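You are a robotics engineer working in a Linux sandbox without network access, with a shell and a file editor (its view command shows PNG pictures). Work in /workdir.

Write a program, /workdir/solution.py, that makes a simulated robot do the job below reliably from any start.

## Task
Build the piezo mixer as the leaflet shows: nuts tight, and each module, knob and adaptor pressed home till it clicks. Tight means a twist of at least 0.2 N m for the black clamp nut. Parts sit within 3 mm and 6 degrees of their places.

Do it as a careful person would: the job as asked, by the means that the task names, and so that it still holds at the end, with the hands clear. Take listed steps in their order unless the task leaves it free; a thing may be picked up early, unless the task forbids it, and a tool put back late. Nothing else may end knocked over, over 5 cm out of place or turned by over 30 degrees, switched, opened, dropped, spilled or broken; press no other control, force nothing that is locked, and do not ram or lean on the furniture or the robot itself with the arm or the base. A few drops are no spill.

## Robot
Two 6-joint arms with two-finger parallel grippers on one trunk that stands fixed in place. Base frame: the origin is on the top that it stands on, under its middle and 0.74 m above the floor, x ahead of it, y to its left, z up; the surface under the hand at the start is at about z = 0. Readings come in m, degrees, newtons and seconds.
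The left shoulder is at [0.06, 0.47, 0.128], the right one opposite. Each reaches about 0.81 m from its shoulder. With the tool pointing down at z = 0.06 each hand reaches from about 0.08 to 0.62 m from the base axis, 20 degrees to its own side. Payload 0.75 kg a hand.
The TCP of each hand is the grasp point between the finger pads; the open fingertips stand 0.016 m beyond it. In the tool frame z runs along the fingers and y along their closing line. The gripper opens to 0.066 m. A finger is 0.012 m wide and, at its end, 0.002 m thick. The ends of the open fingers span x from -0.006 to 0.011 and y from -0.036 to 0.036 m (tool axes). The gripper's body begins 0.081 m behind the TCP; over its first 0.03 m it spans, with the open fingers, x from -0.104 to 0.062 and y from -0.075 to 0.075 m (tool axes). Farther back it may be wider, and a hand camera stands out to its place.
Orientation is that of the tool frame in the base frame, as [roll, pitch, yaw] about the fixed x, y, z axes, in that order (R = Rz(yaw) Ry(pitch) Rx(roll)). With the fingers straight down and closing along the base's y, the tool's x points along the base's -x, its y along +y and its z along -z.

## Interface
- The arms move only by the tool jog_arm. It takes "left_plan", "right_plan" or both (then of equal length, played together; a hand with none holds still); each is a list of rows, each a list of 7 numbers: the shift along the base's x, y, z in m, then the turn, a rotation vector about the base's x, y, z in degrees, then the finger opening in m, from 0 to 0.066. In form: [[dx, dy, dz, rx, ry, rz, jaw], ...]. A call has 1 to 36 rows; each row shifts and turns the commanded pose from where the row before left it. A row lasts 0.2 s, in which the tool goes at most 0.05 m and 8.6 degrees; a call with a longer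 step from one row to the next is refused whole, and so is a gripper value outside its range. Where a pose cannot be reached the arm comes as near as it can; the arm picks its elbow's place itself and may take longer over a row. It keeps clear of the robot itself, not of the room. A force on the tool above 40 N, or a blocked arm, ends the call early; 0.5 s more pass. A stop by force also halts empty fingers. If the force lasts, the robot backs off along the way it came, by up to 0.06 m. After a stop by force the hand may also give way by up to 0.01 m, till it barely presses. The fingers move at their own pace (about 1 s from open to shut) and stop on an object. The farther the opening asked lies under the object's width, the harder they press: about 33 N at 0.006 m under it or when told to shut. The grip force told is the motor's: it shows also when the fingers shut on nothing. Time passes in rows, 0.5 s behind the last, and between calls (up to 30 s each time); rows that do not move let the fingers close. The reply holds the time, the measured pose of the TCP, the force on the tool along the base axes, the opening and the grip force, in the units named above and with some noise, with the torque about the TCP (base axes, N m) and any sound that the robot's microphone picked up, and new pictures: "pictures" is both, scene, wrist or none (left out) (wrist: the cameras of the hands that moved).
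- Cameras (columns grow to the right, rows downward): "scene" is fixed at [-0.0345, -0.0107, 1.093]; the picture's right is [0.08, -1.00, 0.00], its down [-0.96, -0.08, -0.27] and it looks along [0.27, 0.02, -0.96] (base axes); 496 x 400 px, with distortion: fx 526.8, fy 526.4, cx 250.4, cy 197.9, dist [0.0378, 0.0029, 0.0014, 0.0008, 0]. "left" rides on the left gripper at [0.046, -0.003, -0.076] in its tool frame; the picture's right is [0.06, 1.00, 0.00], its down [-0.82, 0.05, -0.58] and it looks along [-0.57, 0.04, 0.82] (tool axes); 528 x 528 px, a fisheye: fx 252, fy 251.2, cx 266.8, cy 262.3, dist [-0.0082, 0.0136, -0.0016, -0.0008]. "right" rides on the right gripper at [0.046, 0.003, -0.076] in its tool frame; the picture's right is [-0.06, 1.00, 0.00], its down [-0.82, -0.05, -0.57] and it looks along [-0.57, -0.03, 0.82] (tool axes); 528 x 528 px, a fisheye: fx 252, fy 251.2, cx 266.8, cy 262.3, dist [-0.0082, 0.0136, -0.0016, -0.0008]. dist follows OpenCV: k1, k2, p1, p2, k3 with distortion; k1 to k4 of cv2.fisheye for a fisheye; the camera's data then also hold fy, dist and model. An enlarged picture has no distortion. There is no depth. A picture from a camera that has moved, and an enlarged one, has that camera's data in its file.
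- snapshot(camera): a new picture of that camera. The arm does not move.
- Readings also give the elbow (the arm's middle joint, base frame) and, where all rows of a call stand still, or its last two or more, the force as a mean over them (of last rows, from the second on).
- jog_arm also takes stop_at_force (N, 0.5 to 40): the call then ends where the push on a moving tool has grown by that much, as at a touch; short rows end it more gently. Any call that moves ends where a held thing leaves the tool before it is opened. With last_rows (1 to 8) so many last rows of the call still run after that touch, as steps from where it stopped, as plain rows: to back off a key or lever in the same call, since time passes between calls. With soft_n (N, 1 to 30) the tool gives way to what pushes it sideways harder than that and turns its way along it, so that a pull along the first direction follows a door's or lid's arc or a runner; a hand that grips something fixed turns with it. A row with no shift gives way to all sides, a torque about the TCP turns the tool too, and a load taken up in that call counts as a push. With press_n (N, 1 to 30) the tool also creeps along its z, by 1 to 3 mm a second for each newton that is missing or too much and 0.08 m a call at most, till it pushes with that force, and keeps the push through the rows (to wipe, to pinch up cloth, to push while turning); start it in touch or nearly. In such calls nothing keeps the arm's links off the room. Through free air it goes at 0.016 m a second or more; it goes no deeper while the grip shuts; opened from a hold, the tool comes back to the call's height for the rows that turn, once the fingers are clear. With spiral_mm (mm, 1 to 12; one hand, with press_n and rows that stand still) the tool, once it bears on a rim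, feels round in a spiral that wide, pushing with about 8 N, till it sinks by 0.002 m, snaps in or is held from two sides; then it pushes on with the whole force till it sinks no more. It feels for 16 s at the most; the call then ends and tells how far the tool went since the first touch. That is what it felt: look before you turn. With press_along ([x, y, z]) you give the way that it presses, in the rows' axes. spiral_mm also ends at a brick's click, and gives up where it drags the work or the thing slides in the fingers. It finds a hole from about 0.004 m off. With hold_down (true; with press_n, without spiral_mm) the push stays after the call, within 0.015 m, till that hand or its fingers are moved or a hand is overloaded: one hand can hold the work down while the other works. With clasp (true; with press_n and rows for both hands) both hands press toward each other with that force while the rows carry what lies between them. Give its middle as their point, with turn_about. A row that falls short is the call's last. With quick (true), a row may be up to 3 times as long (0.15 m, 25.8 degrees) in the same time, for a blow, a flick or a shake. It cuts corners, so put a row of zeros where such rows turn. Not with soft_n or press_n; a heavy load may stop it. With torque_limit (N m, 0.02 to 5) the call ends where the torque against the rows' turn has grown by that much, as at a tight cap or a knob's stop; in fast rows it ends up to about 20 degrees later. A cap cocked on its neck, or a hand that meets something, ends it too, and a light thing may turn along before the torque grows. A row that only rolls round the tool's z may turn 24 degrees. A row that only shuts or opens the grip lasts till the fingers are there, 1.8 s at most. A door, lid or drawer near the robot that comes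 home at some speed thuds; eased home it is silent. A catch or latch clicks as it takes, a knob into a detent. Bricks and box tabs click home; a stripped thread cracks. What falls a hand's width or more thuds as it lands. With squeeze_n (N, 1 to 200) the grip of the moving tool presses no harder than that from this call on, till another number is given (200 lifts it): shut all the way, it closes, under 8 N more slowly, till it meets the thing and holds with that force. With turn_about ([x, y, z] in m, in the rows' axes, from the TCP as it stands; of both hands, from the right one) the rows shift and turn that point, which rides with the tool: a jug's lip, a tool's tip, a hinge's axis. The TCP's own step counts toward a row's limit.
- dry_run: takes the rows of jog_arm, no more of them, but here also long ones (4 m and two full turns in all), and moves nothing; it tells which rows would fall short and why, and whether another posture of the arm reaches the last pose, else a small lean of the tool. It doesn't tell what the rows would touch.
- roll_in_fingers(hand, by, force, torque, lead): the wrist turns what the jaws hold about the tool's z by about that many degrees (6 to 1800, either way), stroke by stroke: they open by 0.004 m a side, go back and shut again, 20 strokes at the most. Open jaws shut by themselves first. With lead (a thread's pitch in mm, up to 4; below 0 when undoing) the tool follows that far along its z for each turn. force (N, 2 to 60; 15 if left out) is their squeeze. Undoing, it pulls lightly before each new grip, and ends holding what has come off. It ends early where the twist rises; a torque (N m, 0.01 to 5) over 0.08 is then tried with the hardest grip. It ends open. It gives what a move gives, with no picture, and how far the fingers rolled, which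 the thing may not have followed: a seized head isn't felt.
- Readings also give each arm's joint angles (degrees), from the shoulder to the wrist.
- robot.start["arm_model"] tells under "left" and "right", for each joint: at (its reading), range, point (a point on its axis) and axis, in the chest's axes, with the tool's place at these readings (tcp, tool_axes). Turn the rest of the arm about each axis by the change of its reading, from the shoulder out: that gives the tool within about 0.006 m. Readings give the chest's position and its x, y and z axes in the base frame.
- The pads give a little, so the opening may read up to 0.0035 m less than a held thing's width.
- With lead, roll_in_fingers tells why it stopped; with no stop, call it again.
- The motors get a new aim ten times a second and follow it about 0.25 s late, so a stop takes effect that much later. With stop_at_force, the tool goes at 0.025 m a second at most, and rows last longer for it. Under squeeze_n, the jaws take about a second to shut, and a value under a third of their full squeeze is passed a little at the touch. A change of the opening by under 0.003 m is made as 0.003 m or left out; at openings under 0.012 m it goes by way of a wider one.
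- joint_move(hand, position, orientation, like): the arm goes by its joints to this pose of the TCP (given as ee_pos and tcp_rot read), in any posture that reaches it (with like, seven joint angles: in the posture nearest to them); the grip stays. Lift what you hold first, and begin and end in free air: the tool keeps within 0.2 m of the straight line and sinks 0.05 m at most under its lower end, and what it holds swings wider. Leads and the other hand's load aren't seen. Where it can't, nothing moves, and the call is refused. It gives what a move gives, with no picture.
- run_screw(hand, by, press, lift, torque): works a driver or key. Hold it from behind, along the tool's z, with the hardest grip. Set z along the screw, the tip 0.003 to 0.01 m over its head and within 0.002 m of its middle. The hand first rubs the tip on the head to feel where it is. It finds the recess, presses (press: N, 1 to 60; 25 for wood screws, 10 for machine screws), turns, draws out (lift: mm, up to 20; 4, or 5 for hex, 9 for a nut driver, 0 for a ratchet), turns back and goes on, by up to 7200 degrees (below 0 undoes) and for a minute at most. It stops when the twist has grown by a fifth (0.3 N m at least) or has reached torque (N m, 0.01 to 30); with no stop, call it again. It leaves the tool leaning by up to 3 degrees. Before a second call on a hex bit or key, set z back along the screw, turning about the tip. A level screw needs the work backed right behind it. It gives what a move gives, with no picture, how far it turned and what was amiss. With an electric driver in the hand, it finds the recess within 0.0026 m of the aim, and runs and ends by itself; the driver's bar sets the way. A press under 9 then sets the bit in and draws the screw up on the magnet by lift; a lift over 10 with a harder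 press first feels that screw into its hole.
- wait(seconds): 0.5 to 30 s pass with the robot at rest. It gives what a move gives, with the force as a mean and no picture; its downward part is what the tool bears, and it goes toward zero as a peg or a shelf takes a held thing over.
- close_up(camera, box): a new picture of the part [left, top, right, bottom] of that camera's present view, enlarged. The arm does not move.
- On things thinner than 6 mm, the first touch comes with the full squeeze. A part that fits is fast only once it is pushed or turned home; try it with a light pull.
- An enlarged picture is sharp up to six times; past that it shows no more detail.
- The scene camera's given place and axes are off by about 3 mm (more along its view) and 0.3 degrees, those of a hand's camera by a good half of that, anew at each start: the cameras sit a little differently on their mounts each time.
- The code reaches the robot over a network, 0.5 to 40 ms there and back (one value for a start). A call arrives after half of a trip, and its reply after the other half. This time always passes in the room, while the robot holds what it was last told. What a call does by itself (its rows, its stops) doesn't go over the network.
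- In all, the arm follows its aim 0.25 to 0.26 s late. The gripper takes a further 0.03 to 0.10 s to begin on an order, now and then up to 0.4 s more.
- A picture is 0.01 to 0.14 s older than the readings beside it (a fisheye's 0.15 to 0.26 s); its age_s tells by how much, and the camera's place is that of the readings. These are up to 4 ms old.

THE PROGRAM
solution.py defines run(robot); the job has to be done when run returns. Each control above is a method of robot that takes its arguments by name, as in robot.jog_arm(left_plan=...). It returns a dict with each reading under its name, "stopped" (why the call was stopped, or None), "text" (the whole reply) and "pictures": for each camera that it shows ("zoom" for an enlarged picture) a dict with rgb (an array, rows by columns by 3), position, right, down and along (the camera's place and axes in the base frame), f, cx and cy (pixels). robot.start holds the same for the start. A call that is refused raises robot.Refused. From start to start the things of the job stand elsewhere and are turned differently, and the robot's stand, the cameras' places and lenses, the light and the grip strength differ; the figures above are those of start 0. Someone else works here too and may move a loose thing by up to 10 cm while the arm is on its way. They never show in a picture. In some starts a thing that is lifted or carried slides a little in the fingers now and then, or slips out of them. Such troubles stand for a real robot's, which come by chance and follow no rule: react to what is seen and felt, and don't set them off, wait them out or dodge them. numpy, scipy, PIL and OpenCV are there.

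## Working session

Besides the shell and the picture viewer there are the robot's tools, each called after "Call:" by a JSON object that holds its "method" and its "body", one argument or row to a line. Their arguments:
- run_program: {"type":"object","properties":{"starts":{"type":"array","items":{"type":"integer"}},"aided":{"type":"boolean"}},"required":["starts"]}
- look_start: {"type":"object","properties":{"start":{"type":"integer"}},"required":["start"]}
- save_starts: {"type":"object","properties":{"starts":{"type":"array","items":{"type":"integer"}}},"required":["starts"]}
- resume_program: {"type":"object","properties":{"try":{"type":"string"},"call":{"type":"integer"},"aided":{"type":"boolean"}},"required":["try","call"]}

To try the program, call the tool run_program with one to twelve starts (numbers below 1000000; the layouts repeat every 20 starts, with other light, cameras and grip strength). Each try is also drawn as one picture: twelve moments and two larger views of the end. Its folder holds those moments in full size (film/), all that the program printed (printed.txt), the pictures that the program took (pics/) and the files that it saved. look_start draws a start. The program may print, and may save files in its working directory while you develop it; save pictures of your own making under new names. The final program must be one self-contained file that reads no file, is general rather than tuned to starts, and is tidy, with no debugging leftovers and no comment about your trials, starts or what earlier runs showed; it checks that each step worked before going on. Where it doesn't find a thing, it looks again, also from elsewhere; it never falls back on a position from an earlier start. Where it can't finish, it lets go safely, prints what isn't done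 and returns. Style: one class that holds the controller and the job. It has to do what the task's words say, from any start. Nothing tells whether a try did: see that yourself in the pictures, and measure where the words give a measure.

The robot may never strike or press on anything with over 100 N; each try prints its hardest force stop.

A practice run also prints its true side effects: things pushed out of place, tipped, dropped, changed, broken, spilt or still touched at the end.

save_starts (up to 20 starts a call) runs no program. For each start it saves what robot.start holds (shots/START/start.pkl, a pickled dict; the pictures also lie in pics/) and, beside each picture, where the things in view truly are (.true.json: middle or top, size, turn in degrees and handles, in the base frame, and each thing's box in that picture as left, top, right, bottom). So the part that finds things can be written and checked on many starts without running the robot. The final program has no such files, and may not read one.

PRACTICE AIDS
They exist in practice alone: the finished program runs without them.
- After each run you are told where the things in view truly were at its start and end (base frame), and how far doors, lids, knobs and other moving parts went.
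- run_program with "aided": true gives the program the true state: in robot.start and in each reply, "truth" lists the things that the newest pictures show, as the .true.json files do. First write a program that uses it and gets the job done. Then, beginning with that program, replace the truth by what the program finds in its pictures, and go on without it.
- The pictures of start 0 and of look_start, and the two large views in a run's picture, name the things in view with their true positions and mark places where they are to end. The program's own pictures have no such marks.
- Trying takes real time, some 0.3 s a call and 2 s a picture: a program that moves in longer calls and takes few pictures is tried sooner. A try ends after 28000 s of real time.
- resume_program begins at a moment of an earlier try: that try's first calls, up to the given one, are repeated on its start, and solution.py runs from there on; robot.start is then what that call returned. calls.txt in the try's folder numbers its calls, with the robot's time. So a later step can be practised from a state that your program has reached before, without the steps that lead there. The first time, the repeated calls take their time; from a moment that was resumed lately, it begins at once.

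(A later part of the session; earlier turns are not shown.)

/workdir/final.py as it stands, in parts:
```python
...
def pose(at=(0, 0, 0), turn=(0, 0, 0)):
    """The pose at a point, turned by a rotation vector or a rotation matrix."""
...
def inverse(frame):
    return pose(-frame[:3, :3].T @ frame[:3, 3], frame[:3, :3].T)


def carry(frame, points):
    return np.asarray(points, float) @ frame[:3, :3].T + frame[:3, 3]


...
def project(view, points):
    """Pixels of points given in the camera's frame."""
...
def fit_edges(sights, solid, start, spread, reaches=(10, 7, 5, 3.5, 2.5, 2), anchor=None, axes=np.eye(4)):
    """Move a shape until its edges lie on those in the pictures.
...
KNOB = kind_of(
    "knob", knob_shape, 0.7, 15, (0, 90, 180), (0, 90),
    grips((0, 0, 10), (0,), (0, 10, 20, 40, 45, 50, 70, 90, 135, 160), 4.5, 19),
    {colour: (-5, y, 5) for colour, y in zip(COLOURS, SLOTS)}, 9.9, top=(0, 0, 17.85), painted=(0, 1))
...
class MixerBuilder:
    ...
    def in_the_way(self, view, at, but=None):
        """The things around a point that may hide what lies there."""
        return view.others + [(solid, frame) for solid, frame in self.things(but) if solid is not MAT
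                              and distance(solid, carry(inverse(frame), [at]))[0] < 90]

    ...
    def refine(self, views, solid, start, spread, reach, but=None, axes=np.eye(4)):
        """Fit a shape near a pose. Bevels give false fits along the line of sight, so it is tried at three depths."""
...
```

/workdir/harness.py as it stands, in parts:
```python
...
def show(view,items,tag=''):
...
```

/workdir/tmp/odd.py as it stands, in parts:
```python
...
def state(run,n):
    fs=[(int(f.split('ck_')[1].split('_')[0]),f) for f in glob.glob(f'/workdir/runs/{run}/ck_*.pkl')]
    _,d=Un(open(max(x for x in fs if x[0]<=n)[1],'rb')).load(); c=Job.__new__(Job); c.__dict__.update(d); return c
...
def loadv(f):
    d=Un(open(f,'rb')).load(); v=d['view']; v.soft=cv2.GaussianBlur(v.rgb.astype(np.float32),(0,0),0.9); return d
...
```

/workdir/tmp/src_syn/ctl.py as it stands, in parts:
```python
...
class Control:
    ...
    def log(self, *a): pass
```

```bash
cd /workdir && ls runs/056_start483 | grep "^v00[6-9]\|^view" | head -20 | tr '\n' ' '; ls runs/056_start483/pics | wc -l; ls runs/056_start483/pics | sed -n 1,6p | tr '\n' ' '; sed -n 39,61p t_run.py | cut -c1-230; grep -n KEEP t_run.py | head -2
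```

```text
v0060_look.jpg v0062_found09.jpg v0062_found10.jpg v0062_look.jpg v0064_look.jpg v0066_look.jpg v0068_found11.jpg v0068_found12.jpg v0068_look.jpg v0071_look.jpg v0073_look.jpg v0076_look.jpg v0078_found13.jpg v0078_found14.jpg v0078_look.jpg v0081_look.jpg v0083_look.jpg v0086_look.jpg v0088_look.jpg v0090_look.jpg 914
000_left.json 000_left.png 000_right.json 000_right.png 000_scene.json 000_scene.png     def log(s,tag,view,x,*r):
        n=s.robot.n; p=r[0] if r and hasattr(r[0],'kind') else None; t=f'[{n}] {tag}'
        if view is not None:
            solid=p.kind.shape if p else {'cal':s.built,'leaflet':LEAFLET}.get(tag)
            if tag=='console': solid=r[0]
            if tag=='middle': solid=r[0]
            if tag=='look': solid=[k for k,f in r[0] if f is x][0].shape
            count[0]=n
            if tag in('leaflet','found'): s.k=getattr(s,'k',0)+1; tag0=tag; tag=f'{tag}{s.k:02d}'
            show(view,[(solid,x.pose,view.others)] if x.share else [],f'{tag} {n} {x.share:.2f}')
            if tag in KEEP:
                v=SimpleNamespace(**{**vars(view),'soft':None,'ridges':{}})
                with open(f'view_{n:04d}_{tag}.pkl','wb') as f: Pk(f).dump(dict(view=v,fit=x,part=p,console=s.console,built=s.built,parts=s.parts,mat=s.mat,extra=r[1:]))
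            if tag=='cal': return
            if tag=='look': print(t,np.round(r[1]),' '.join(f'{k.name[:4]} {f.share:.2f}/{f.score:.0f}' for k,f in r[0]),ps(x.pose) if x.share else ''); return
            if tag=='console': print(t,f'{x.share:.2f}',offset(r[1],x.pose)); return
            print(t,nm(p) if p else '',f'{x.share:.2f}/{x.score:.0f}',ps(x.pose) if x.share else '','d',offset(p.pose,x.pose) if p and x.share and 'found' not in tag else '',*[f'{e.share:.2f}/{e.score:.0f}' if hasattr(e,'share') e
        elif tag in QUIET: pass
        elif tag=='move': print(t,nm(p),x.arm.side,f'w{x.width} tilt {tilt_of(p.pose@x.hold):.0f}->{tilt_of(x.goal@x.hold):.0f} cost {x.cost:.0f}',x.seat or ps(x.goal))
        elif tag=='press': print(t,r[1],'F',r[0].force,'in console',np.round(carry(inverse(s.console),(r[0].pose@inverse(r[0].hold))[:3,3]),1),brief(x)[:300])
        else: print(t,x,*[f'F {e.force} gap {e.gap:.1f}' if hasattr(e,'gap') else e for e in r])
QUIET=('travel','settle','lower','push')
KEEP=('inspect','near','held','seated','look')
49:            if tag in KEEP:
61:KEEP=('inspect','near','held','seated','look')
```

```bash
cd /workdir && ls runs/056_start483 | grep "^view" | head -5; cd tmp && cat > v1.py <<'EOF'
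from odd import *
run='056_start483'
D0,D1=[loadv(f'/workdir/runs/{run}/view_{n:04d}_look.pkl') for n in (991,993)]
c=state(run,991); c.parts=D0['parts']
v0,v1=D0['view'],D1['view']
print(D0['fit'].share,D0['fit'].pose[:3,3],D1['fit'].pose[:3,3],'cams',v0.pose[:3,3],v1.pose[:3,3],v0.focal)
for st in (D0['fit'].pose,D1['fit'].pose):
    sights=[(v0,c.in_the_way(v0,st[:3,3]))]
    f=c.refine([v0],KNOB.shape,st,[2,2,2,4,4,4],3); print('refine',f.share,f.pose[:3,3])
    for r in ((4,3,2,2),(8,6,4,3,2.5)):
        f2=fit_edges(sights,KNOB.shape,st,[2,2,2,4,4,4],r); print(r,f2.share,f2.pose[:3,3])
count[0]=0; show(v0,[(KNOB.shape,f.pose,v0.others)],'a'); count[0]=1; show(v0,[(KNOB.shape,D0['fit'].pose,v0.others)],'a')
ims=[cv2.imread(f'v000{i}_a.jpg') for i in (0,1)]
p=project(v0,carry(inverse(v0.pose)@f.pose,[(0,0,9)]))[0].astype(int)
cv2.imwrite('m.png',np.hstack([cv2.resize(i[p[1]-70:p[1]+70,p[0]-70:p[0]+70],None,fx=2.5,fy=2.5) for i in ims]))
EOF
python v1.py
```

```text
view_0056_look.pkl
view_0058_look.pkl
view_0060_look.pkl
view_0062_look.pkl
view_0064_look.pkl
0.7935367252236077 [ 265.44 -438.12   -0.82] [ 265.72 -437.73   -0.6 ] cams [ 221.01 -481.56  190.72] [ 213.63 -404.65  187.93] [1321.6 1321.6]
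refine 0.7994294667047634 [ 265.45 -438.11   -0.84]
(4, 3, 2, 2) 0.8013434141836187 [ 265.46 -438.09   -0.85]
(8, 6, 4, 3, 2.5) 0.7992222149838963 [ 265.46 -438.1    -0.85]
refine 0.3621726025637976 [ 265.54 -438.01   -1.99]
(4, 3, 2, 2) 0.8001633787281972 [ 265.47 -438.09   -0.86]
(8, 6, 4, 3, 2.5) 0.7924366871761932 [ 265.47 -438.09   -0.85]
```

```bash
cd /workdir && f(){ grep -v "checkpoint\|console" $1 | grep -B$3 -A$4 "$2" | cut -c1-165; echo; }; f runs/056_start477/log.txt "not quite" 9 9; f runs/056_start472/log.txt "^Trying" 6 8;  f runs/056_start475/log.txt "^Trying.*reach" 4 3
```

```text
[911] held blue knob 0.83/69 [316.2 -74.6  72.8] tilt 1 yaw -164 d [ 0.01  0.11 -0.32  0.01  0.05 -0.  ] 0.83/69 0.83/68
[913] over [-0.22  0.26 -1.03 -0.02 -0.12  0.04] F [-3.9  8.7 -1.6] gap 18.1
[914] in [-3.39 -0.78 -4.03  0.   -0.52  0.09] F [ 0.7 -3.9 13.6] gap 18.1
[915] jog_arm {'press_n': 9, 'press_along': [0, 0, -1], 'spiral_mm': 3} the left tool went since the first touch: [0.0014, -0.0004, -0.0046] | stopped in row 8 (left
[915] spiral [-4.33  0.12 -3.85 -0.1  -2.34 -0.17] F [-4.   8.2 -6.4] gap 17.9
[916] upright [-6.25 -0.23 -3.29  0.62  0.82 -0.17] F [-7.2 14.2  1.5] gap 17.9
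[925] eased [  0.68  -2.12 -34.  ] F [-0.7  2.7 15.9] gap 17.6
[925] home [   2.35   -4.19   -5.46   -1.11    0.42 -164.87] F [-0.7  2.7 15.9] gap 17.6 False
[929] seated blue knob 0.41/11 [315.6 -73.4  60.6] tilt 1 yaw 1 d [  1.35  -4.61  15.28   1.15   0.08 164.9 ] [ 0.03 -0.35  9.18  0.26 -0.08 -0.  ] [0.   0.   0.   0
Trying again: the knob is not quite home.
[930] move blue knob right w19 tilt 0->0 cost 17 blue
[936] near blue knob 0.37/7 [318.8 -75.6  54.3] tilt 1 yaw 62 d [ 1.93  0.23  9.01  0.77 -0.34 -0.  ]
Trying again: the knob is not where it had been.
[942] socket white knob 0.23/2 [316.9 -73.2  60.7] tilt 1 yaw 1 d [ 0.72 -0.09 10.64  0.26  0.51  0.  ]
[945] socket white knob 0.25/2 [315.9 -73.5  46.2] tilt 0 yaw 1 d [-0.21 -0.4  -3.85  0.18 -0.    0.  ]
[949] hunt  0.00/0  d 
[951] look [434.  34.   9.] knob 0.38/6 [448.3  18.6  16.7] tilt 97 yaw -180
[953] look [ 434. -109.    9.] knob 0.41/7 [424.  -96.4  18.1] tilt 90 yaw -90
[955] look [318. -77.  49.] knob 0.77/69 [315.7 -74.   56. ] tilt 20 yaw 2

[747] over [-1.86  0.54 -0.97  0.   -0.29  0.07] F [ 0.8 -0.8  2. ] gap 18.0
[748] in [-2.08  0.08 -4.47 -0.   -0.39 -0.08] F [ 0.4  1.1 11.7] gap 18.0
[749] jog_arm {'press_n': 9, 'press_along': [0, 0, -1], 'spiral_mm': 3} the left tool went since the first touch: [0.0008, -0.0014, -0.0045] | stopped in row 8 (left
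[749] spiral [-3.44 -0.94 -4.17 -0.15 -1.58 -0.2 ] F [ 1.9 -1.7  5.1] gap 17.7
[750] upright [-3.95 -0.81 -4.11  0.06  0.51 -0.02] F [-5.8  9.8  3.9] gap 17.7
[759] jog_arm {} heard: snap | stops so far: 1, the hardest at 41 N | stopped in row 3 (left hand): the force on the tool passed its limit at 41 N (the readings are 
Trying again: the left hand stopped: stopped in row 3 (left hand): the force on the tool passed its limit at 41 N (the readings are from after the stop); the command
[761] eased [-0. -0. -4.] F [-2.8  3.9  4. ] gap 17.3
[761] home [   1.29   -1.01   -8.17   -0.71    1.26 -120.22] F [-2.8  3.9  4. ] gap 17.3 True
[765] seated yellow knob 0.88/100 [320.4  -5.9  50.3] tilt 0 yaw 0 d [  0.07  -1.3    7.98   0.7   -1.02 120.22] [ 0.24 -0.31 -0.16  0.12  0.27 -0.  ] [0.   1.09 0. 
[765] move red knob left w19 tilt 1->1 cost 13 red
[768] near red knob 0.89/104 [252.3 117.    9.5] tilt 1 yaw -89 d [ 0.23 -0.2   0.34 -0.43 -0.29 -0.01]
[771] at [-0.68 -1.02 -1.33 -0.02  0.17 -0.21] F [ 0.  -1.2  2.3] gap 32.6
[774] shut [-0.61 -0.78  0.88 -0.03  0.07 -0.23] F [ 2.2 -2.1  2.5] gap 17.7
[776] held red knob 0.86/73 [252.6 114.5  61.5] tilt 1 yaw -89 d [ 0.39  0.3  -0.    0.11  0.05  0.  ] 0.86/73 0.87/76

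[875] move white knob right w19 tilt 42->50 cost 40 [ 350.3 -191.6    9.2] tilt 0 yaw 105
[880] near white knob 0.87/88 [ 210.2 -335.8   10.2] tilt 90 yaw 1 d [ 2.84 -0.27  1.96  0.15 -0.21  0.  ]
[883] at [  0.32  -0.56 -10.58  -0.11  -0.     0.15] F [ 2.  -1.2  2.4] gap 25.6
[884] jog_arm {} right hand out of reach, approached as far as the arm can: row 2 (row 2: the arm would meet the robot's body; short by 0.003 m and 0.0 degrees)
Trying again: the right hand stopped: out of reach.
[886] move white knob right w19 tilt 0->90 cost 57 [ 350.3 -182.6   18.7] tilt 90 yaw 45
[890] near white knob 0.91/100 [ 207.4 -333.9   10.2] tilt 90 yaw 1 d [-2.75 -0.   -1.91 -0.02  0.05 -0.  ]
[894] at [ 0.41  0.04 -0.49  0.09  0.1   0.22] F [ 1.1 -0.2  2.5] gap 32.8
```

```bash
cd /workdir && grep -n "self.log(" src/job.py | cut -c1-170 | head -20; cat > tmp/ks.py <<'EOF'
import glob,re,sys,numpy as np
num=lambda s:np.array(s.split(),float)
rows=[]
for f in sorted(sum((glob.glob(f'/workdir/runs/{p}*/log.txt') for p in sys.argv[2:]),[])):
    cur=None
    for l in open(f):
        m=re.match(r'\[(\d+)\] move (.*?) (left|right) w\S+ tilt \d+->(\d+)',l)
        if m: name,side,tilt=m.group(2),m.group(3),int(m.group(4))
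        m=re.match(r'\[(\d+)\] (over|in|spiral|upright|eased|home) \[(.*?)\] F \[(.*?)\]',l)
        if m:
            if m.group(2)=='over': cur=dict(run=f.split('/')[3][:3]+'_'+f.split('/')[3][-3:],n=m.group(1),name=name,side=side,tilt=tilt,ev=''); rows.append(cur)
            if cur is not None and m.group(2) not in cur: cur[m.group(2)]=(num(m.group(3)),num(m.group(4)))
            if cur is not None and m.group(2)=='home': cur['ev']+=l.split()[-1][0]
        if cur is not None and 'heard: pop' in l: cur['ev']+='P'
        if cur is not None and l.startswith('Trying') and ('stopped' in l or 'home' in l or 'go in' in l): cur['ev']+='!'
R=[r for r in rows if sys.argv[1] in r['name'] and 'in' in r]
print(len(R),'with F>6.5:',sum(r['in'][1][2]>6.5 for r in R),'spiral',sum('spiral' in r for r in R))
for r in R:
    if r['in'][1][2]>6.5 or 'spiral' in r or r['ev']!='T':
        print(r['run'],r['n'],r['name'][:6],r['side'][0],r['tilt'],'over',r['over'][0][:3].round(1),'in',r['in'][0][:3].round(1),'F',r['in'][1][2],'sp' ,r['spiral'][0][:3].round(1) if 'spiral' in r else '-','eff',r['eased'][0].round(0) if 'eased' in r else '',r['ev'])
EOF
python tmp/ks.py knob 046 047 056
```

```text
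127:        self.log('move', None, move, part)
133:        self.log('near', views[-1], fit, part)
144:        self.log('at', None, offset(tool, arm.pose), arm)
152:        self.log('shut', None, offset(tool, arm.pose), arm)
177:        self.log('down', None, arm.held.pose[:3, 3], arm)
193:        self.log('move', None, move, part)
224:        self.log('over', None, offset(over(kind.entry + 3.5), arm.pose), arm)
227:        self.log('in', None, offset(over(kind.entry - 5.5), arm.pose), arm)
230:            self.log('spiral', None, offset(over(0), arm.pose), arm)
238:            self.log('upright', None, offset(over(0), arm.pose), arm)
241:            self.log('deep', None, offset(over(11), arm.pose), arm)
254:        self.log('nut', views[-1], fit, part)
263:        self.log('shut', None, shortfall(arm.pose, grip(0)), arm)
272:                self.log('twist', None, arm.twist, arm)
293:                self.log('stroke', None, stopped, round(arm.meant[5]), arm.twist, arm)
303:            self.log('lay', None, self.miss(bar), arm)
310:        self.log('holes', None, holes.ravel())
331:        self.log('top', None, offset(tool, arm.pose), arm)
333:        self.log('pressed', None, offset(tool, arm.pose), arm, part.fast)
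342:        self.log('seated', views[-1], fit, part, offset(self.console @ seat, fit.pose), part.tint)
182 with F>6.5: 58 spiral 56
046_360 835 blue k l 1 over [ 0.6 -1.  -1. ] in [-0.6 -0.5 -3.1] F 11.5 sp [-0.6 -0.2 -0.6] eff [  1.  -2. -12.] T
046_360 975 red kn l 1 over [-0.2  0.5 -0.8] in [-0.7 -0.2 -3.4] F 5.5 sp [-0.8 -0.2 -1.2] eff [ -0.   1. -12.] T
046_362 1015 yellow l 0 over [-0.4 -0.1  0.5] in [-0.7 -0.6 -4.3] F 14.3 sp [-0.5  0.1 -1.3] eff [ -1.   3. -12.] T
046_362 1110 green  r 0 over [ 0.1 -0.1 -0.9] in [-0.2  0.2 -3. ] F 11.7 sp - eff [  2.   3. -16.] T
046_362 1146 blue k l 10 over [-0.3 -0.2 -0.7] in [ 1.   0.3 -3.7] F 11.9 sp [ 2.7  0.2 -4.4] eff [ -3.   7. -28.] F
046_363 924 yellow l 1 over [-0.2  0.2  0.2] in [-0.4  1.2 -3.8] F 15.5 sp [-0.6  0.  -0.3] eff [-1.  2. -8.] T
046_364 732 red kn l 0 over [-0.4 -0.  -0.5] in [-0.7  0.1 -3.3] F 10.7 sp [-0.7  0.2  0.2] eff [-0. -0. -4.] T
046_364 877 blue k l 11 over [-2.3 -0.7  1.4] in [ 1.1  0.2 -4.4] F 10.6 sp [ 5.3  0.5 -1.9] eff [ -4.   9. -16.] F!
046_365 844 green  r 1 over [-0.2  0.1 -0.2] in [-1.   0.4 -3.7] F 11.7 sp [-0.6  0.  -0. ] eff [-0. -0. -4.] T
046_365 914 blue k l 10 over [ 0.2  0.4 -1. ] in [-1.3 -0.5 -2.8] F 13.3 sp - eff [  3.  -6. -16.] T
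046_367 1030 red kn l 0 over [ 0.2 -0.2  0. ] in [-1.1 -1.3 -3.9] F 13.3 sp [-1.4 -0.6 -0.5] eff [ -1.   2. -12.] T
046_368 813 yellow l 0 over [ 0.2 -0.3  0.5] in [-0.7 -0.3 -3.6] F 11.4 sp [-0.6 -0.5 -1.3] eff [ -2.   3. -12.] T
046_368 848 white  r 1 over [-0.1 -0.  -0.6] in [-1.   0.2 -3. ] F 12.6 sp - eff [  2.   1. -16.] T
046_368 922 blue k l 11 over [ 1.3  0.6 -2.2] in [ 1.7  1.  -4.4] F 13.4 sp [ 1.4  0.1 -2.3] eff [ -5.   9. -16.] T
046_369 835 blue k l 10 over [ 0.2  0.2 -0.7] in [ 1.6  0.9 -4.3] F 12.3 sp [ 0.2  0.2 -1.4] eff [-2.  5. -8.] T
046_370 691 blue k l 0 over [-0.  -0.3 -0.6] in [-0.7 -1.2 -4.4] F 11.5 sp [-0.3 -0.3 -0.6] eff [ -1.   3. -12.] T
046_370 723 red kn l 1 over [-0.3 -0.2 -0.7] in [-0.9  0.1 -3. ] F 10.8 sp - eff [  1.  -1. -12.] T
046_370 828 green  r 10 over [-0.1 -0.1 -0.4] in [-0.2  0.6 -3.7] F 14.3 sp [-0.4  0.   0.2] eff [-0. -0. -4.] T
047_372 721 red kn l 0 over [ 0.2  0.2 -0.2] in [-0.2 -0.5 -3.6] F 14.3 sp [ 0.2 -0.   0.4] eff [-0. -0. -4.] T
047_372 786 yellow l 1 over [ 0.2 -0.   1. ] in [-0.3 -0.3 -3. ] F 8.5 sp [-0.9 -0.3 -0.7] eff [  0.   0. -12.] T
047_372 858 blue k l 11 over [ 0.  -0.1 -0.1] in [ 0.7  0.4 -3. ] F 2.5 sp [ 0.8 -0.3 -0.1] eff [-4.  5. -8.] T
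047_374 644 blue k l 0 over [-0.4 -0.  -0.9] in [-0.2 -0.3 -2.9] F 11.3 sp - eff [  1.  -2. -12.] T
047_374 707 yellow l 1 over [ 0.1  0.2 -1.1] in [-0.4 -0.4 -3.3] F 8.4 sp [-0.1  0.2  0.5] eff [-0. -0. -4.] T
047_375 809 blue k l 1 over [-0.2 -0.4 -0.5] in [-0.7 -0.8 -4.2] F 9.3 sp [-0.4 -0.2 -0.5] eff [  0.   0. -12.] T
047_375 846 yellow l 1 over [0.3 0.2 0. ] in [-0.2 -0.4 -3.7] F 11.2 sp [-0.5  0.1 -1.4] eff [  0.   0. -12.] T
047_375 919 green  r 1 over [-0.4 -0.3 -1.6] in [-0.3 -0.4 -1.6] F 2.5 sp - eff [ -0.   0. -16.] T!
047_376 968 blue k l 1 over [-0.3 -0.3 -0.5] in [-0.4 -0.9 -3.9] F 13.2 sp [-0.9 -0.8 -0.8] eff [ -2.   4. -12.] T
047_377 903 blue k l 11 over [-0.4  0.3 -2.2] in [-2.3 -0.2 -2.6] F 13.2 sp - eff [  0.  -0. -12.] T
047_378 868 green  r 0 over [-0.4 -0.  -1.1] in [-0.8  0.7 -3.7] F 10.0 sp [-0.2 -0.3  0.6] eff [-0. -0. -4.] T
047_378 965 red kn l 0 over [-0.  -0.9 -0.8] in [-0.4 -1.3 -4.2] F 13.3 sp [-0.3 -0.2 -0.8] eff [-0.  0. -8.] T
047_379 779 blue k l 0 over [ 0.1 -0.4 -0. ] in [-0.7 -0.1 -3.5] F 14.0 sp [ 0.1  0.1 -0.9] eff [ -2.   4. -12.] T
047_379 845 red kn l 1 over [-0.2 -0.1 -0.5] in [-0.2  0.5 -3.9] F 13.8 sp [-0.1  0.1 -0.2] eff [-0. -0. -4.] T
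047_382 809 white  r 0 over [-0.7 -0.7 -0.8] in [-0.8 -0.4 -3.7] F 12.1 sp [-0.8 -0.2  0.2] eff [-0. -0. -4.] T
047_382 905 yellow l 1 over [-0.2  0.2  0.1] in [-0.5 -0.6 -3.3] F 14.2 sp [-1.1 -0.1 -1.9] eff [ -1.   2. -12.] T
047_382 946 blue k l 11 over [-0.2 -0.4  1.2] in [ 1.7  1.1 -3.5] F 12.9 sp [-1.4 -0.1  2.6] eff [-0. -0. -4.] T
047_383 786 green  r 1 over [ 0.3 -0.4  0. ] in [-0.8  0.  -3.6] F 14.7 sp [-0.4  0.  -0.9] eff [-1. -1. -8.] T
047_383 826 yellow l 1 over [-0.2  1.  -0. ] in [ 0.2  2.  -5.1] F 14.9 sp [-0.4 -0.  -1. ] eff [-2.  3. -8.] T
047_394 722 yellow l 0 over [ 0.  -0.  -0.1] in [-0.9 -0.8 -3.6] F 13.2 sp [-0.7 -0.2  0. ] eff [-0. -0. -4.] T
056_472 747 yellow l 1 over [-1.9  0.5 -1. ] in [-2.1  0.1 -4.5] F 11.7 sp [-3.4 -0.9 -4.2] eff [-0. -0. -4.] !T
056_472 895 blue k l 10 over [-0.3  0.  -0.8] in [-0.1  0.6 -2.8] F 8.5 sp [-0.8  0.4 -0.4] eff [-2.  4. -8.] T
056_473 784 red kn l 0 over [0.1 0.2 0.4] in [-0.2  0.  -3.4] F 13.8 sp [-0.2  0.2 -1. ] eff [  0.  -0. -12.] T
056_474 670 white  r 0 over [-0.3  0.2 -0.5] in [-0.1  0.3 -3.4] F 15.0 sp [-0.4  0.  -0.7] eff [  0.  -0. -12.] T
056_475 758 yellow l 0 over [ 0.  -0.   0.1] in [-0.4 -0.3 -3.8] F 14.9 sp [-0.4  0.  -1. ] eff [-0. -1. -8.] T
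056_475 794 blue k l 1 over [-0.7 -0.5 -0.1] in [-0.8 -0.9 -4.3] F 14.7 sp [-0.3 -0.2 -1.1] eff [ -1.   3. -12.] T
056_475 865 green  r 1 over [-0.2 -0.6  0.4] in [-0.7 -0.4 -3.2] F 7.9 sp [-0.7 -0.  -0.9] eff [ -0.   0. -12.] T!
056_476 907 yellow l 0 over [ 0.1 -0.4 -1.1] in [-0.6 -0.3 -3.5] F 12.0 sp [-0.4 -0.2  0.2] eff [-0. -0. -4.] T
056_476 978 red kn l 1 over [-1.6 -0.1  0.5] in [-1.6  0.  -2.5] F 13.1 sp [-0.9 -0.  -0.6] eff [ -0.   0. -12.] T
056_477 847 red kn l 1 over [-1.6 -0.1 -0.4] in [-1.5 -0.4 -5.8] F 13.0 sp [-0.   0.8 -1.5] eff [-0. -0. -4.] T
056_477 913 blue k l 10 over [-0.2  0.3 -1. ] in [-3.4 -0.8 -4. ] F 13.6 sp [-4.3  0.1 -3.8] eff [  1.  -2. -34.] F!
056_478 813 yellow l 1 over [-0.6  0.1 -1.2] in [-0.3  0.2 -3.2] F 2.0 sp [-4.4 -0.3  3.2] eff [-0. -0. -4.] F
056_478 864 green  r 1 over [ 1.1 -0.9  1.4] in [ 0.1 -0.6 -3.5] F 7.3 sp [-0.2 -0.2  0.5] eff [-0. -0. -4.] T
056_479 685 blue k l 0 over [-0.3 -0.1  0.5] in [-0.7 -0.9 -3.7] F 14.1 sp [-0.4 -0.2 -0.8] eff [ -1.   2. -12.] T
056_479 815 red kn l 0 over [-0.1 -0.3 -1.1] in [-0.6 -0.4 -3.9] F 11.8 sp [-0.4  0.1  0.3] eff [-0. -0. -4.] T
056_480 882 blue k l 1 over [-1.2 -0.8 -1.3] in [-1.2 -1.  -4.1] F 12.9 sp [-2.4 -0.5 -3.4] eff [ -0.  -0. -24.] T
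056_480 977 red kn l 0 over [ 0.2 -0.1  1.2] in [-1.1 -0.5 -3.8] F 7.4 sp [-0.8  0.   0.8] eff [-0. -0. -4.] T
056_481 801 green  r 1 over [-0.2  1.3 -0.7] in [-0.8 -0.1 -3.5] F 12.1 sp [-2.2  0.4 -3.5] eff [  1.   2. -20.] T
056_482 812 red kn l 0 over [-0.1 -0.4  0. ] in [-0.6 -0.7 -3.6] F 14.9 sp [-0.4 -0.2 -0.6] eff [  0.  -0. -12.] T
056_482 843 yellow l 1 over [-0.3  0.1  0.2] in [-0.7 -0.1 -3.7] F 11.5 sp [-0.5 -0.4  0.5] eff [-0. -0. -4.] T
056_482 1052 white  r 0 over [-0.4  0.3  0.4] in [-1.3  0.2 -3.5] F 14.3 sp [-0.6 -0.2  0. ] eff [-0. -0. -4.] T
056_483 789 red kn l 1 over [-0.2 -0.1 -0.6] in [-0.8 -0.4 -3.6] F 13.7 sp [-0.1  0.  -0.8] eff [ -1.   3. -12.] T
056_483 826 yellow l 1 over [1.  0.7 0.9] in [ 0.1 -0.5 -3.4] F 9.4 sp [-0.5 -0.6 -0.4] eff [-3.  4. -8.] T
056_483 866 blue k l 20 over [-1.5  0.8 -0. ] in [-2.4 -0.  -3. ] F 9.6 sp [-3.8 -0.4 -3. ] eff [ -2.   4. -20.] PT
056_483 1427 green  r 0 over [-1.6  1.2 -0.7] in [-1.2  0.6 -3.7] F 4.8 sp [-1.9  0.5 -2.6] eff [ -0.  -0. -16.] T
```

```bash
cd /workdir && ls && wc -l src/*.py && cat src/ctl.py
```

```text
__pycache__
build.py
data.py
dbg.py
dev.py
final.py
harness.py
kin.py
m.py
old
pics
runs
shots
solution.py
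src
start0
t_data.py
t_fix.py
t_mod.py
t_phys.py
t_push.py
t_run.py
t_slip.py
tmp
  138 src/arm.py
  331 src/ctl.py
  429 src/geo.py
  431 src/job.py
  181 src/parts.py
  336 src/see.py
 1846 total
from parts import *
#--
class Setback(Exception):
    """A step did not work out; the job goes on from what is then seen."""


class NoWay(Setback):
    """A hand cannot get to a pose, and has stayed where it was."""


class Control:
    def __init__(self, robot):
        self.robot = robot
        self.arms = {side: arm_of(robot.start, side) for side in ("left", "right")}
        self.console = self.mat = self.leaflet = self.rack = None
        self.built = CONSOLE   # the console with all that has been fitted to it
        self.parts = []        # the loose parts that have been found
        self.unfilled = {kind.name: dict(kind.seats) for kind in STEPS}
        self.clicked = False
        self.troubled = False  # whether the last action has met a setback
        self.setbacks = 0      # since a part last went home
        self.attempt = None    # the arm and the pose at which it is about to work
        self.failures = []     # the attempts that went wrong
        self.last_seen = None  # where a part went missing
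        self.examined = []

    # ------------------------------------------------------------ what stands where

    def things(self, but=None):
        """Shape and pose of all that is known to stand on the table."""
        fixtures = [(self.built, self.console), (RACK, self.rack), (MAT, self.mat), (WALLS, self.mat),
                    (LEAFLET, self.leaflet), (POLE, pose()),
                    *((ARM_BASE, pose(arm.shoulder * (1, 1, 0))) for arm in self.arms.values())]
        return [(solid, frame) for solid, frame in fixtures if frame is not None] + self.loose(but)

    def loose(self, but=None):
        return [(part.kind.shape, part.pose) for part in self.parts if part is not but]

    def lose(self, part):
        """Forget a part that is no longer where it was known to be."""
        self.parts = [other for other in self.parts if other is not part]
        self.last_seen = part.pose[:3, 3]

    def room(self, arm, tool, things, jaw=None):
        """How much room the hand, its load and the forearm have at a pose."""
        hand = hand_balls(round(jaw or (arm.gap if arm.held else arm.jaw)))
        _, elbow, wrist, _ = links(arm, joints(arm, tool))
        balls = [np.column_stack([carry(tool, hand[:, :3]), hand[:, 3]]),
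                 np.column_stack([np.linspace(wrist[:3, 3], elbow[:3, 3], 8), [50] * 7 + [105]])]
        if arm.held and not jaw:
            points = carry(tool @ inverse(arm.hold), arm.held.kind.rough.edges[:, :3])
            balls.append(np.column_stack([points, np.zeros(len(points))]))
        balls = np.vstack(balls)
        return clearance(balls, things, min(30, (balls[:, 2] - balls[:, 3]).min()))

    # ------------------------------------------------------------ moving

    def call(self, control, **arguments):
        try:
            reply = getattr(self.robot, control)(**arguments)
        except self.robot.Refused as refusal:
            raise Setback(f"the robot refused a call: {refusal}") from None
        for side, arm in self.arms.items():
            if side + "_ee_pos" in reply:
                arm.read = read_pose(reply, side)
                arm.pose = true_pose(arm, arm.read, arm.error)
                arm.gap = 1000 * reply[side + "_finger_gap"]
                arm.force = np.array(reply[side + "_force"])
                arm.twist = reply[side + "_torque"][2]
                if arm.held:
                    arm.held.pose = arm.pose @ inverse(arm.hold)
        self.clicked |= "snap" in reply["text"] or "click" in reply["text"]
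        return reply

    def send(self, arm, aims, swing=8.3, **options):
        """Run the commanded pose through a list of poses; tells whether a stop that was asked for has ended it."""
        aims = [arm.aim] + [aim for start, end in zip([arm.aim, *aims], aims) for aim in between(start, end, 48, swing)]
        for first in range(0, len(aims) - 1, 36):
            batch = aims[first:first + 37]
            rows = [[*((end - start)[:3, 3] / 1000).tolist(), *turn_of(end @ inverse(start)).tolist(), arm.jaw / 1000]
                    for start, end in zip(batch, batch[1:])]
            reply = self.call("jog_arm", **{arm.side + "_plan": rows}, **options)
            arm.aim = batch[-1]
            trouble = reply["stopped"] or "out of reach" in reply["text"] and "out of reach"
            if trouble or "is now the measured one" in reply["text"]:
                rebase(arm)
            if arm.held and (arm.gap < arm.held.width - 5 or "left the tool" in str(trouble)):
                part, arm.held, self.attempt = arm.held, None, None
                self.lose(part)
                raise Setback(f"the {part.kind.name} slipped out of the {arm.side} hand")
            if trouble and ("spiral_mm" in options or "torque_limit" in options and "torque" in trouble):
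                return True
            if trouble:
                raise Setback(f"the {arm.side} hand stopped: {trouble}")
        return False

    def follow(self, arm, path):
        """Lead the joints along a path. Where one turns back, its friction is taken up first."""
        aims = []
        for q in np.clip(path, arm.low - 5, arm.high + 5) - arm.error[:6]:
            before, arm.way = arm.way, np.clip(arm.way + (q - arm.meant) / FINEST, -1, 1)
            if np.abs(arm.way - before)[1:3].max() > 1:
                aims.append(command(arm))
            arm.meant = q
            aims.append(command(arm))
        self.send(arm, aims + aims[-1:])

    def learn(self, arm, gain):
        arm.bias = arm.bias + gain * shortfall(arm.read, links(arm, arm.meant)[3])

    def glide(self, arm, goal, pace=12.0):
        """Move straight to a pose."""
        self.follow(arm, [joints(arm, step) for step in between(intended(arm), goal, pace, 5)])

    def settle(self, arm, goal, within, tries=6):
        """Come down on a pose, each time with the same run-up, until the hand rests close enough to it."""
        q = joints(arm, goal)
        for attempt in range(tries):
            if attempt:
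                self.learn(arm, max(1 / attempt, 0.5))
            self.follow(arm, [joints(arm, step) for step in between(intended(arm), links(arm, q + RUN_UP)[3], 10, 5)]
                        + [q + RUN_UP * share for share in (1, 0.8, 0.6, 0.4, 0.2, 0)])
            miss = shortfall(arm.pose, goal)
            self.log('settle', None, attempt, miss)
            if np.hypot(*miss[:2]) < within * (1 + 0.1 * attempt) and abs(miss[2]) < 1.2 and np.abs(miss[3:]).max() < 0.7:
                return

    def relax(self, arm):
        """Stop leaning on the joints' friction, which gives way as soon as the fingers or the wrist shake the arm."""
        arm.way = 0.4 * arm.way
        self.send(arm, [command(arm)])

    def roll(self, arm, by, pace=20.0, **options):
        """Turn the last joint alone; tells whether the twist has stopped it."""
        aims = []
        for _ in range(3):
            arm.meant = arm.meant + by / 3 * np.eye(6)[5]
            aims.append(command(arm))
        return self.send(arm, aims, pace, **options)

    def lower(self, arm, depth, pace=3.0):
        """Sink by up to some depth, a step at a time; tells whether something has stopped the hand."""
        start, force = intended(arm), arm.force[2]
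        head_start = (arm.pose - start)[2, 3]
        for step in between(start, shifted(start, -depth * Z), pace, 5):
            self.glide(arm, step, 1.6)
            lag = (arm.pose - step)[2, 3] - head_start
            self.log('lower', None, round(lag, 1), arm)
            if lag > 4.5 or arm.force[2] - force > 5:
                return True
        return False

    def feel(self, arm, within):
        """Feel round for a hole in which the held part can sink."""
        self.send(arm, [arm.aim] * 8, press_n=9, press_along=[0, 0, -1], spiral_mm=within)

    def bear(self, arm, effort):
        """Exert a force from the height that the hand is at; the softness of the joints meters it."""
        here = shifted(intended(arm), (arm.pose - intended(arm))[2, 3] * Z)
        arm.meant, arm.way = joints(arm, here) - arm.error[:6], np.array([0, 1, 1, 0, -1, 0])
        aim = command(arm, leverage(arm, joints(arm, here), here[:3, 3] - 15 * Z) @ effort / STIFFNESS)
        self.send(arm, [*between(arm.aim, aim, 4, 0.7), aim])

    def push(self, arm, most, depth):
        """Push straight down, harder and harder, until it clicks or the force or depth is at its most; then ease off."""
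        effort, floor = -4 * Z, arm.pose[2, 3] - depth
        while effort[2] > -most - 15 and arm.force[2] < most and arm.pose[2, 3] > floor and not self.clicked:
            effort += np.r_[0.4 * arm.force[:2], -min(4, most + 1 - arm.force[2])]
            self.bear(arm, effort)
            self.log('push', None, effort, arm)
        if self.clicked:
            effort[2] = max(effort[2], -25)
            self.bear(arm, effort)
            self.log('push', None, effort, arm)
        self.bear(arm, effort + np.r_[0.4 * arm.force[:2], max(arm.force[2] - 3, 0)])
        self.log('eased', None, effort, arm)

    def route(self, arm, goal):
        """A joint path to a pose that keeps clear of everything, rising and drawing in as far as it has to."""
        if slack(arm, goal) < -2:
            raise NoWay(f"the {arm.side} hand cannot reach that far")
        things = self.things(arm.held)
        ends = [arm.pose, goal]
        tight = [min(self.room(arm, end, things) - 3, 20) for end in ends]
        best = -18, None
        for rise, draw in ((0, 0), (40, 0), (40, 25), (90, 0), (90, 50), (10, 60), (60, 120), (140, 100), (10, 150),
                           (100, 220), (200, 200)):
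            bends = [shifted(end, rise * Z - unit((end[:3, 3] - arm.shoulder) * (1, 1, 0))
                             * np.clip(np.hypot(*(end[:2, 3] - arm.shoulder[:2])) - 260, 0, draw)) for end in ends]
            if best[0] >= 0 or rise and min(slack(arm, bend) for bend in bends) < -3:
                continue
            stops = [joints(arm, stop) for stop in (ends[0], *bends, ends[1])]
            path = np.vstack([np.linspace(a, b, 1 + int(np.ceil(np.abs(b - a) @ STRIDE)))[1:]
                              for a, b in zip(stops, stops[1:])])
            spare = 0
            for tool in (links(arm, q)[3] for q in path):
                if spare > best[0]:
                    room = self.room(arm, tool, things)
                    wanted = min(20, *(least + 0.15 * np.linalg.norm((tool - end)[:3, 3]) for least, end in zip(tight, ends)))
                    spare = min(spare, room - wanted if room > min(*tight, 4) else -np.inf)
            if spare > best[0]:
                best = spare, path
        if best[1] is None:
            raise NoWay(f"the {arm.side} hand has no free way")
        return best[1]

    def travel(self, arm, goal):
        """Take a hand through free air to a pose, after parking the other one."""
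        for other in self.arms.values():
            if other is not arm and not other.parked:
                self.park(other)
        arm.parked = False
        self.follow(arm, self.route(arm, goal))
        self.log('travel', None, shortfall(arm.pose, goal))
        self.learn(arm, 0.6)

    def park(self, arm):
        self.follow(arm, self.route(arm, hand_pose(arm.shoulder + (220, -60 * arm.sign, 110), -15 * arm.sign)))
        arm.parked = True

    def set_jaw(self, arm, opening, **options):
        arm.jaw = float(np.clip(opening, 0, OPEN))
        self.send(arm, [arm.aim], **options)

    # ------------------------------------------------------------ pictures

    def picture(self, arm, points=None, margin=1.15):
        """A picture from a hand's camera: all of it, or enlarged around some points."""
        if points is None:
            view = view_of(self.call("snapshot", camera=arm.side)["pictures"][arm.side])
        else:
            size = arm.lens.size
            pixels = project(arm.lens, carry(inverse(arm.pose @ arm.mount), points))
            low, high = np.clip([pixels.min(axis=0), pixels.max(axis=0)], 0, size)
            half = size / 2 * np.clip((margin * (high - low) / size).max(), 1 / 6, 0.6)
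            middle = np.clip((low + high) / 2, half, size - half)
            box = np.round(np.r_[middle - half, middle + half]).astype(int).tolist()
            view = view_of(self.call("close_up", camera=arm.side, box=box)["pictures"]["zoom"])
        view.given = view.pose
        view.pose = true_camera(arm, arm.read, view.given, arm.error)
        view.others = [(finger_shape(arm.gap), arm.pose)]
        return view

    def view_from_above(self, arm, target, away, yaw=0.0, lean=0.0, ahead=0.0):
        """Bring a hand's camera over a point, tipping the hand as far as reach and room require.

        ahead is the angle by which the point lies off the fingers' direction, toward the picture's middle.
        """
        across = np.cross(unit((target - arm.shoulder) * (1, 1, 0)), Z)
        for tip, nearer in sorted(itertools.product((0, 6, 12, 18, 24, 32, -10, -20), (1, 0.85)),
                                  key=lambda way: abs(way[0]) - 100 * way[1]):
            tool = pose(turn=tip * across) @ hand_pose((0, 0, 0), yaw, lean)
            sight = (tool @ pose(turn=-ahead * Y))[:3, 2]
            tool = shifted(tool, target - away * nearer * sight - (tool @ arm.mount)[:3, 3])
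            if slack(arm, tool) > 4 and self.room(arm, tool, self.things(arm.held)) > 20:
                with contextlib.suppress(NoWay):
                    self.travel(arm, tool)
                    return True
        return False

    def search(self, view, solid, guesses, reach, spread, others=(), keep=6):
        """Slide a shape over a picture from each guess, by up to reach mm, and fit it at the best places."""
        back = inverse(view.pose)
        others = [*view.others, *others]
        pixels = reach * view.focal[0] / np.linalg.norm((back @ guesses[0])[:3, 3])
        shrink = max(1, round(pixels / 16))
        found = [(score, view.pose @ frame, guess) for guess in guesses for score, frame in slide_edges(
            view, solid, back @ guess, [(s, back @ f) for s, f in others], pixels, shrink)]
        found.sort(key=lambda item: -item[0])
        reaches = np.geomspace(2 + 3 * shrink, 2, 7)
        return best_of(*(fit_edges([(view, others)], solid, level(view, frame, guess), spread, reaches, guess)
                         for _, frame, guess in found[:keep]))

    def solve_arms(self):
        """The joint offsets and the console's pose that explain best where the cameras saw the console."""
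        arms = list(self.arms.values())
        sigma = np.r_[np.tile([1, 1, 1, 3, 2, 3, 1.7, 1.7, 1.7, 0.2, 0.2, 0.2], 2), 50, 50, 0.3, 0.05, 0.05, 10]
        guess = pose((*self.console[:2, 3], CONSOLE_TOP), heading(self.console[:3, 0]) * Z)

        def residuals(x):
            console = guess @ pose(x[24:27], x[27:])
            misses = [offset(true_camera(arm, read, read, x[12 * i:12 * i + 12]), console @ tool)
                      / np.repeat([0.4, 0.13], 3) for i, arm in enumerate(arms) for read, tool in arm.fixes]
            return np.concatenate([x / sigma, *(miss / (1 + miss @ miss / 40) ** 0.25 for miss in misses)])

        x = least_squares(residuals, np.r_[arms[0].error, arms[1].error, np.zeros(6)], x_scale=sigma, max_nfev=10).x
        self.console = guess @ pose(x[24:27], x[27:])
        for i, arm in enumerate(arms):
            arm.error = x[12 * i:12 * i + 12]
            arm.pose = true_pose(arm, arm.read, arm.error)

    def sure(self, fit, least=0.55):
        """Whether a fit is good enough. After setbacks less is asked, as the light may hide some edges."""
        return fit.share > least - 0.03 * min(self.setbacks, 5)

    def find_console(self, arm):
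        """Look for the console all over the middle of the table."""
        best, spread = NO_FIT, [60, 60, 1.5, 0.3, 0.3, 6] if arm.fixes else [60, 60, 15, 5, 5, 6]
        for x, y in ((320, 50), (260, 120), (380, 120)):
            self.view_from_above(arm, np.array([x, y * arm.sign, CONSOLE_TOP]), 290, -15 * arm.sign)
            guesses = [pose((x + dx, dy, CONSOLE_TOP), yaw * Z)
                       for dx in (0, -70, 70) for dy in (0, -80, 80) for yaw in range(-30, 31, 5)]
            fit = self.search(self.picture(arm), self.built, guesses, 45, spread, self.loose(), 10)
            best = max(best, fit, key=lambda fit: fit.share)
            if best.share > 0.7:
                break
        if not self.sure(best, 0.5):
            raise Setback("the console is not to be seen")
        return best.pose

    def calibrate(self, arm):
        """Learn where a hand truly is by looking at the console from several sides."""
        self.console = self.find_console(arm)
        for yaw, lean, y, away in ((0, 10, 40, 240), (-110, -10, 40, 190), (-20, 28, 70, 180), (80, 10, 50, 180),
                                   (130, 22, 70, 180), (-30, -18, 0, 180), (-70, 15, 80, 170), (30, 0, 90, 170)):
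            target = carry(self.console, (-10, y * arm.sign, 0))
            if len(arm.fixes) >= 6 or not self.view_from_above(arm, target, away, yaw * arm.sign, lean):
                continue
            view = self.picture(arm, target + [(x, y, 0) for x in (-65, 70) for y in (-80, 80)], 1.0)
            fit = self.search(view, self.built, [self.console @ pose(turn=turn * Z) for turn in (0, -2, 2)], 16,
                              [20] * 3 + [8] * 3)
            self.log('cal', view, fit)
            if fit.share > 0.7:
                arm.fixes.append((arm.read, inverse(fit.pose) @ view.pose @ inverse(view.given) @ arm.read))
                self.solve_arms()
                self.mat = self.console @ pose((-10, 0, MAT_TOP - CONSOLE_TOP))
                self.leaflet = self.mat @ pose((172, 0, -MAT_TOP), 25 * Y)
        if len(arm.fixes) < 4:
            raise Setback(f"the {arm.side} camera did not see the console well enough")

    def log(self, *a): pass
```

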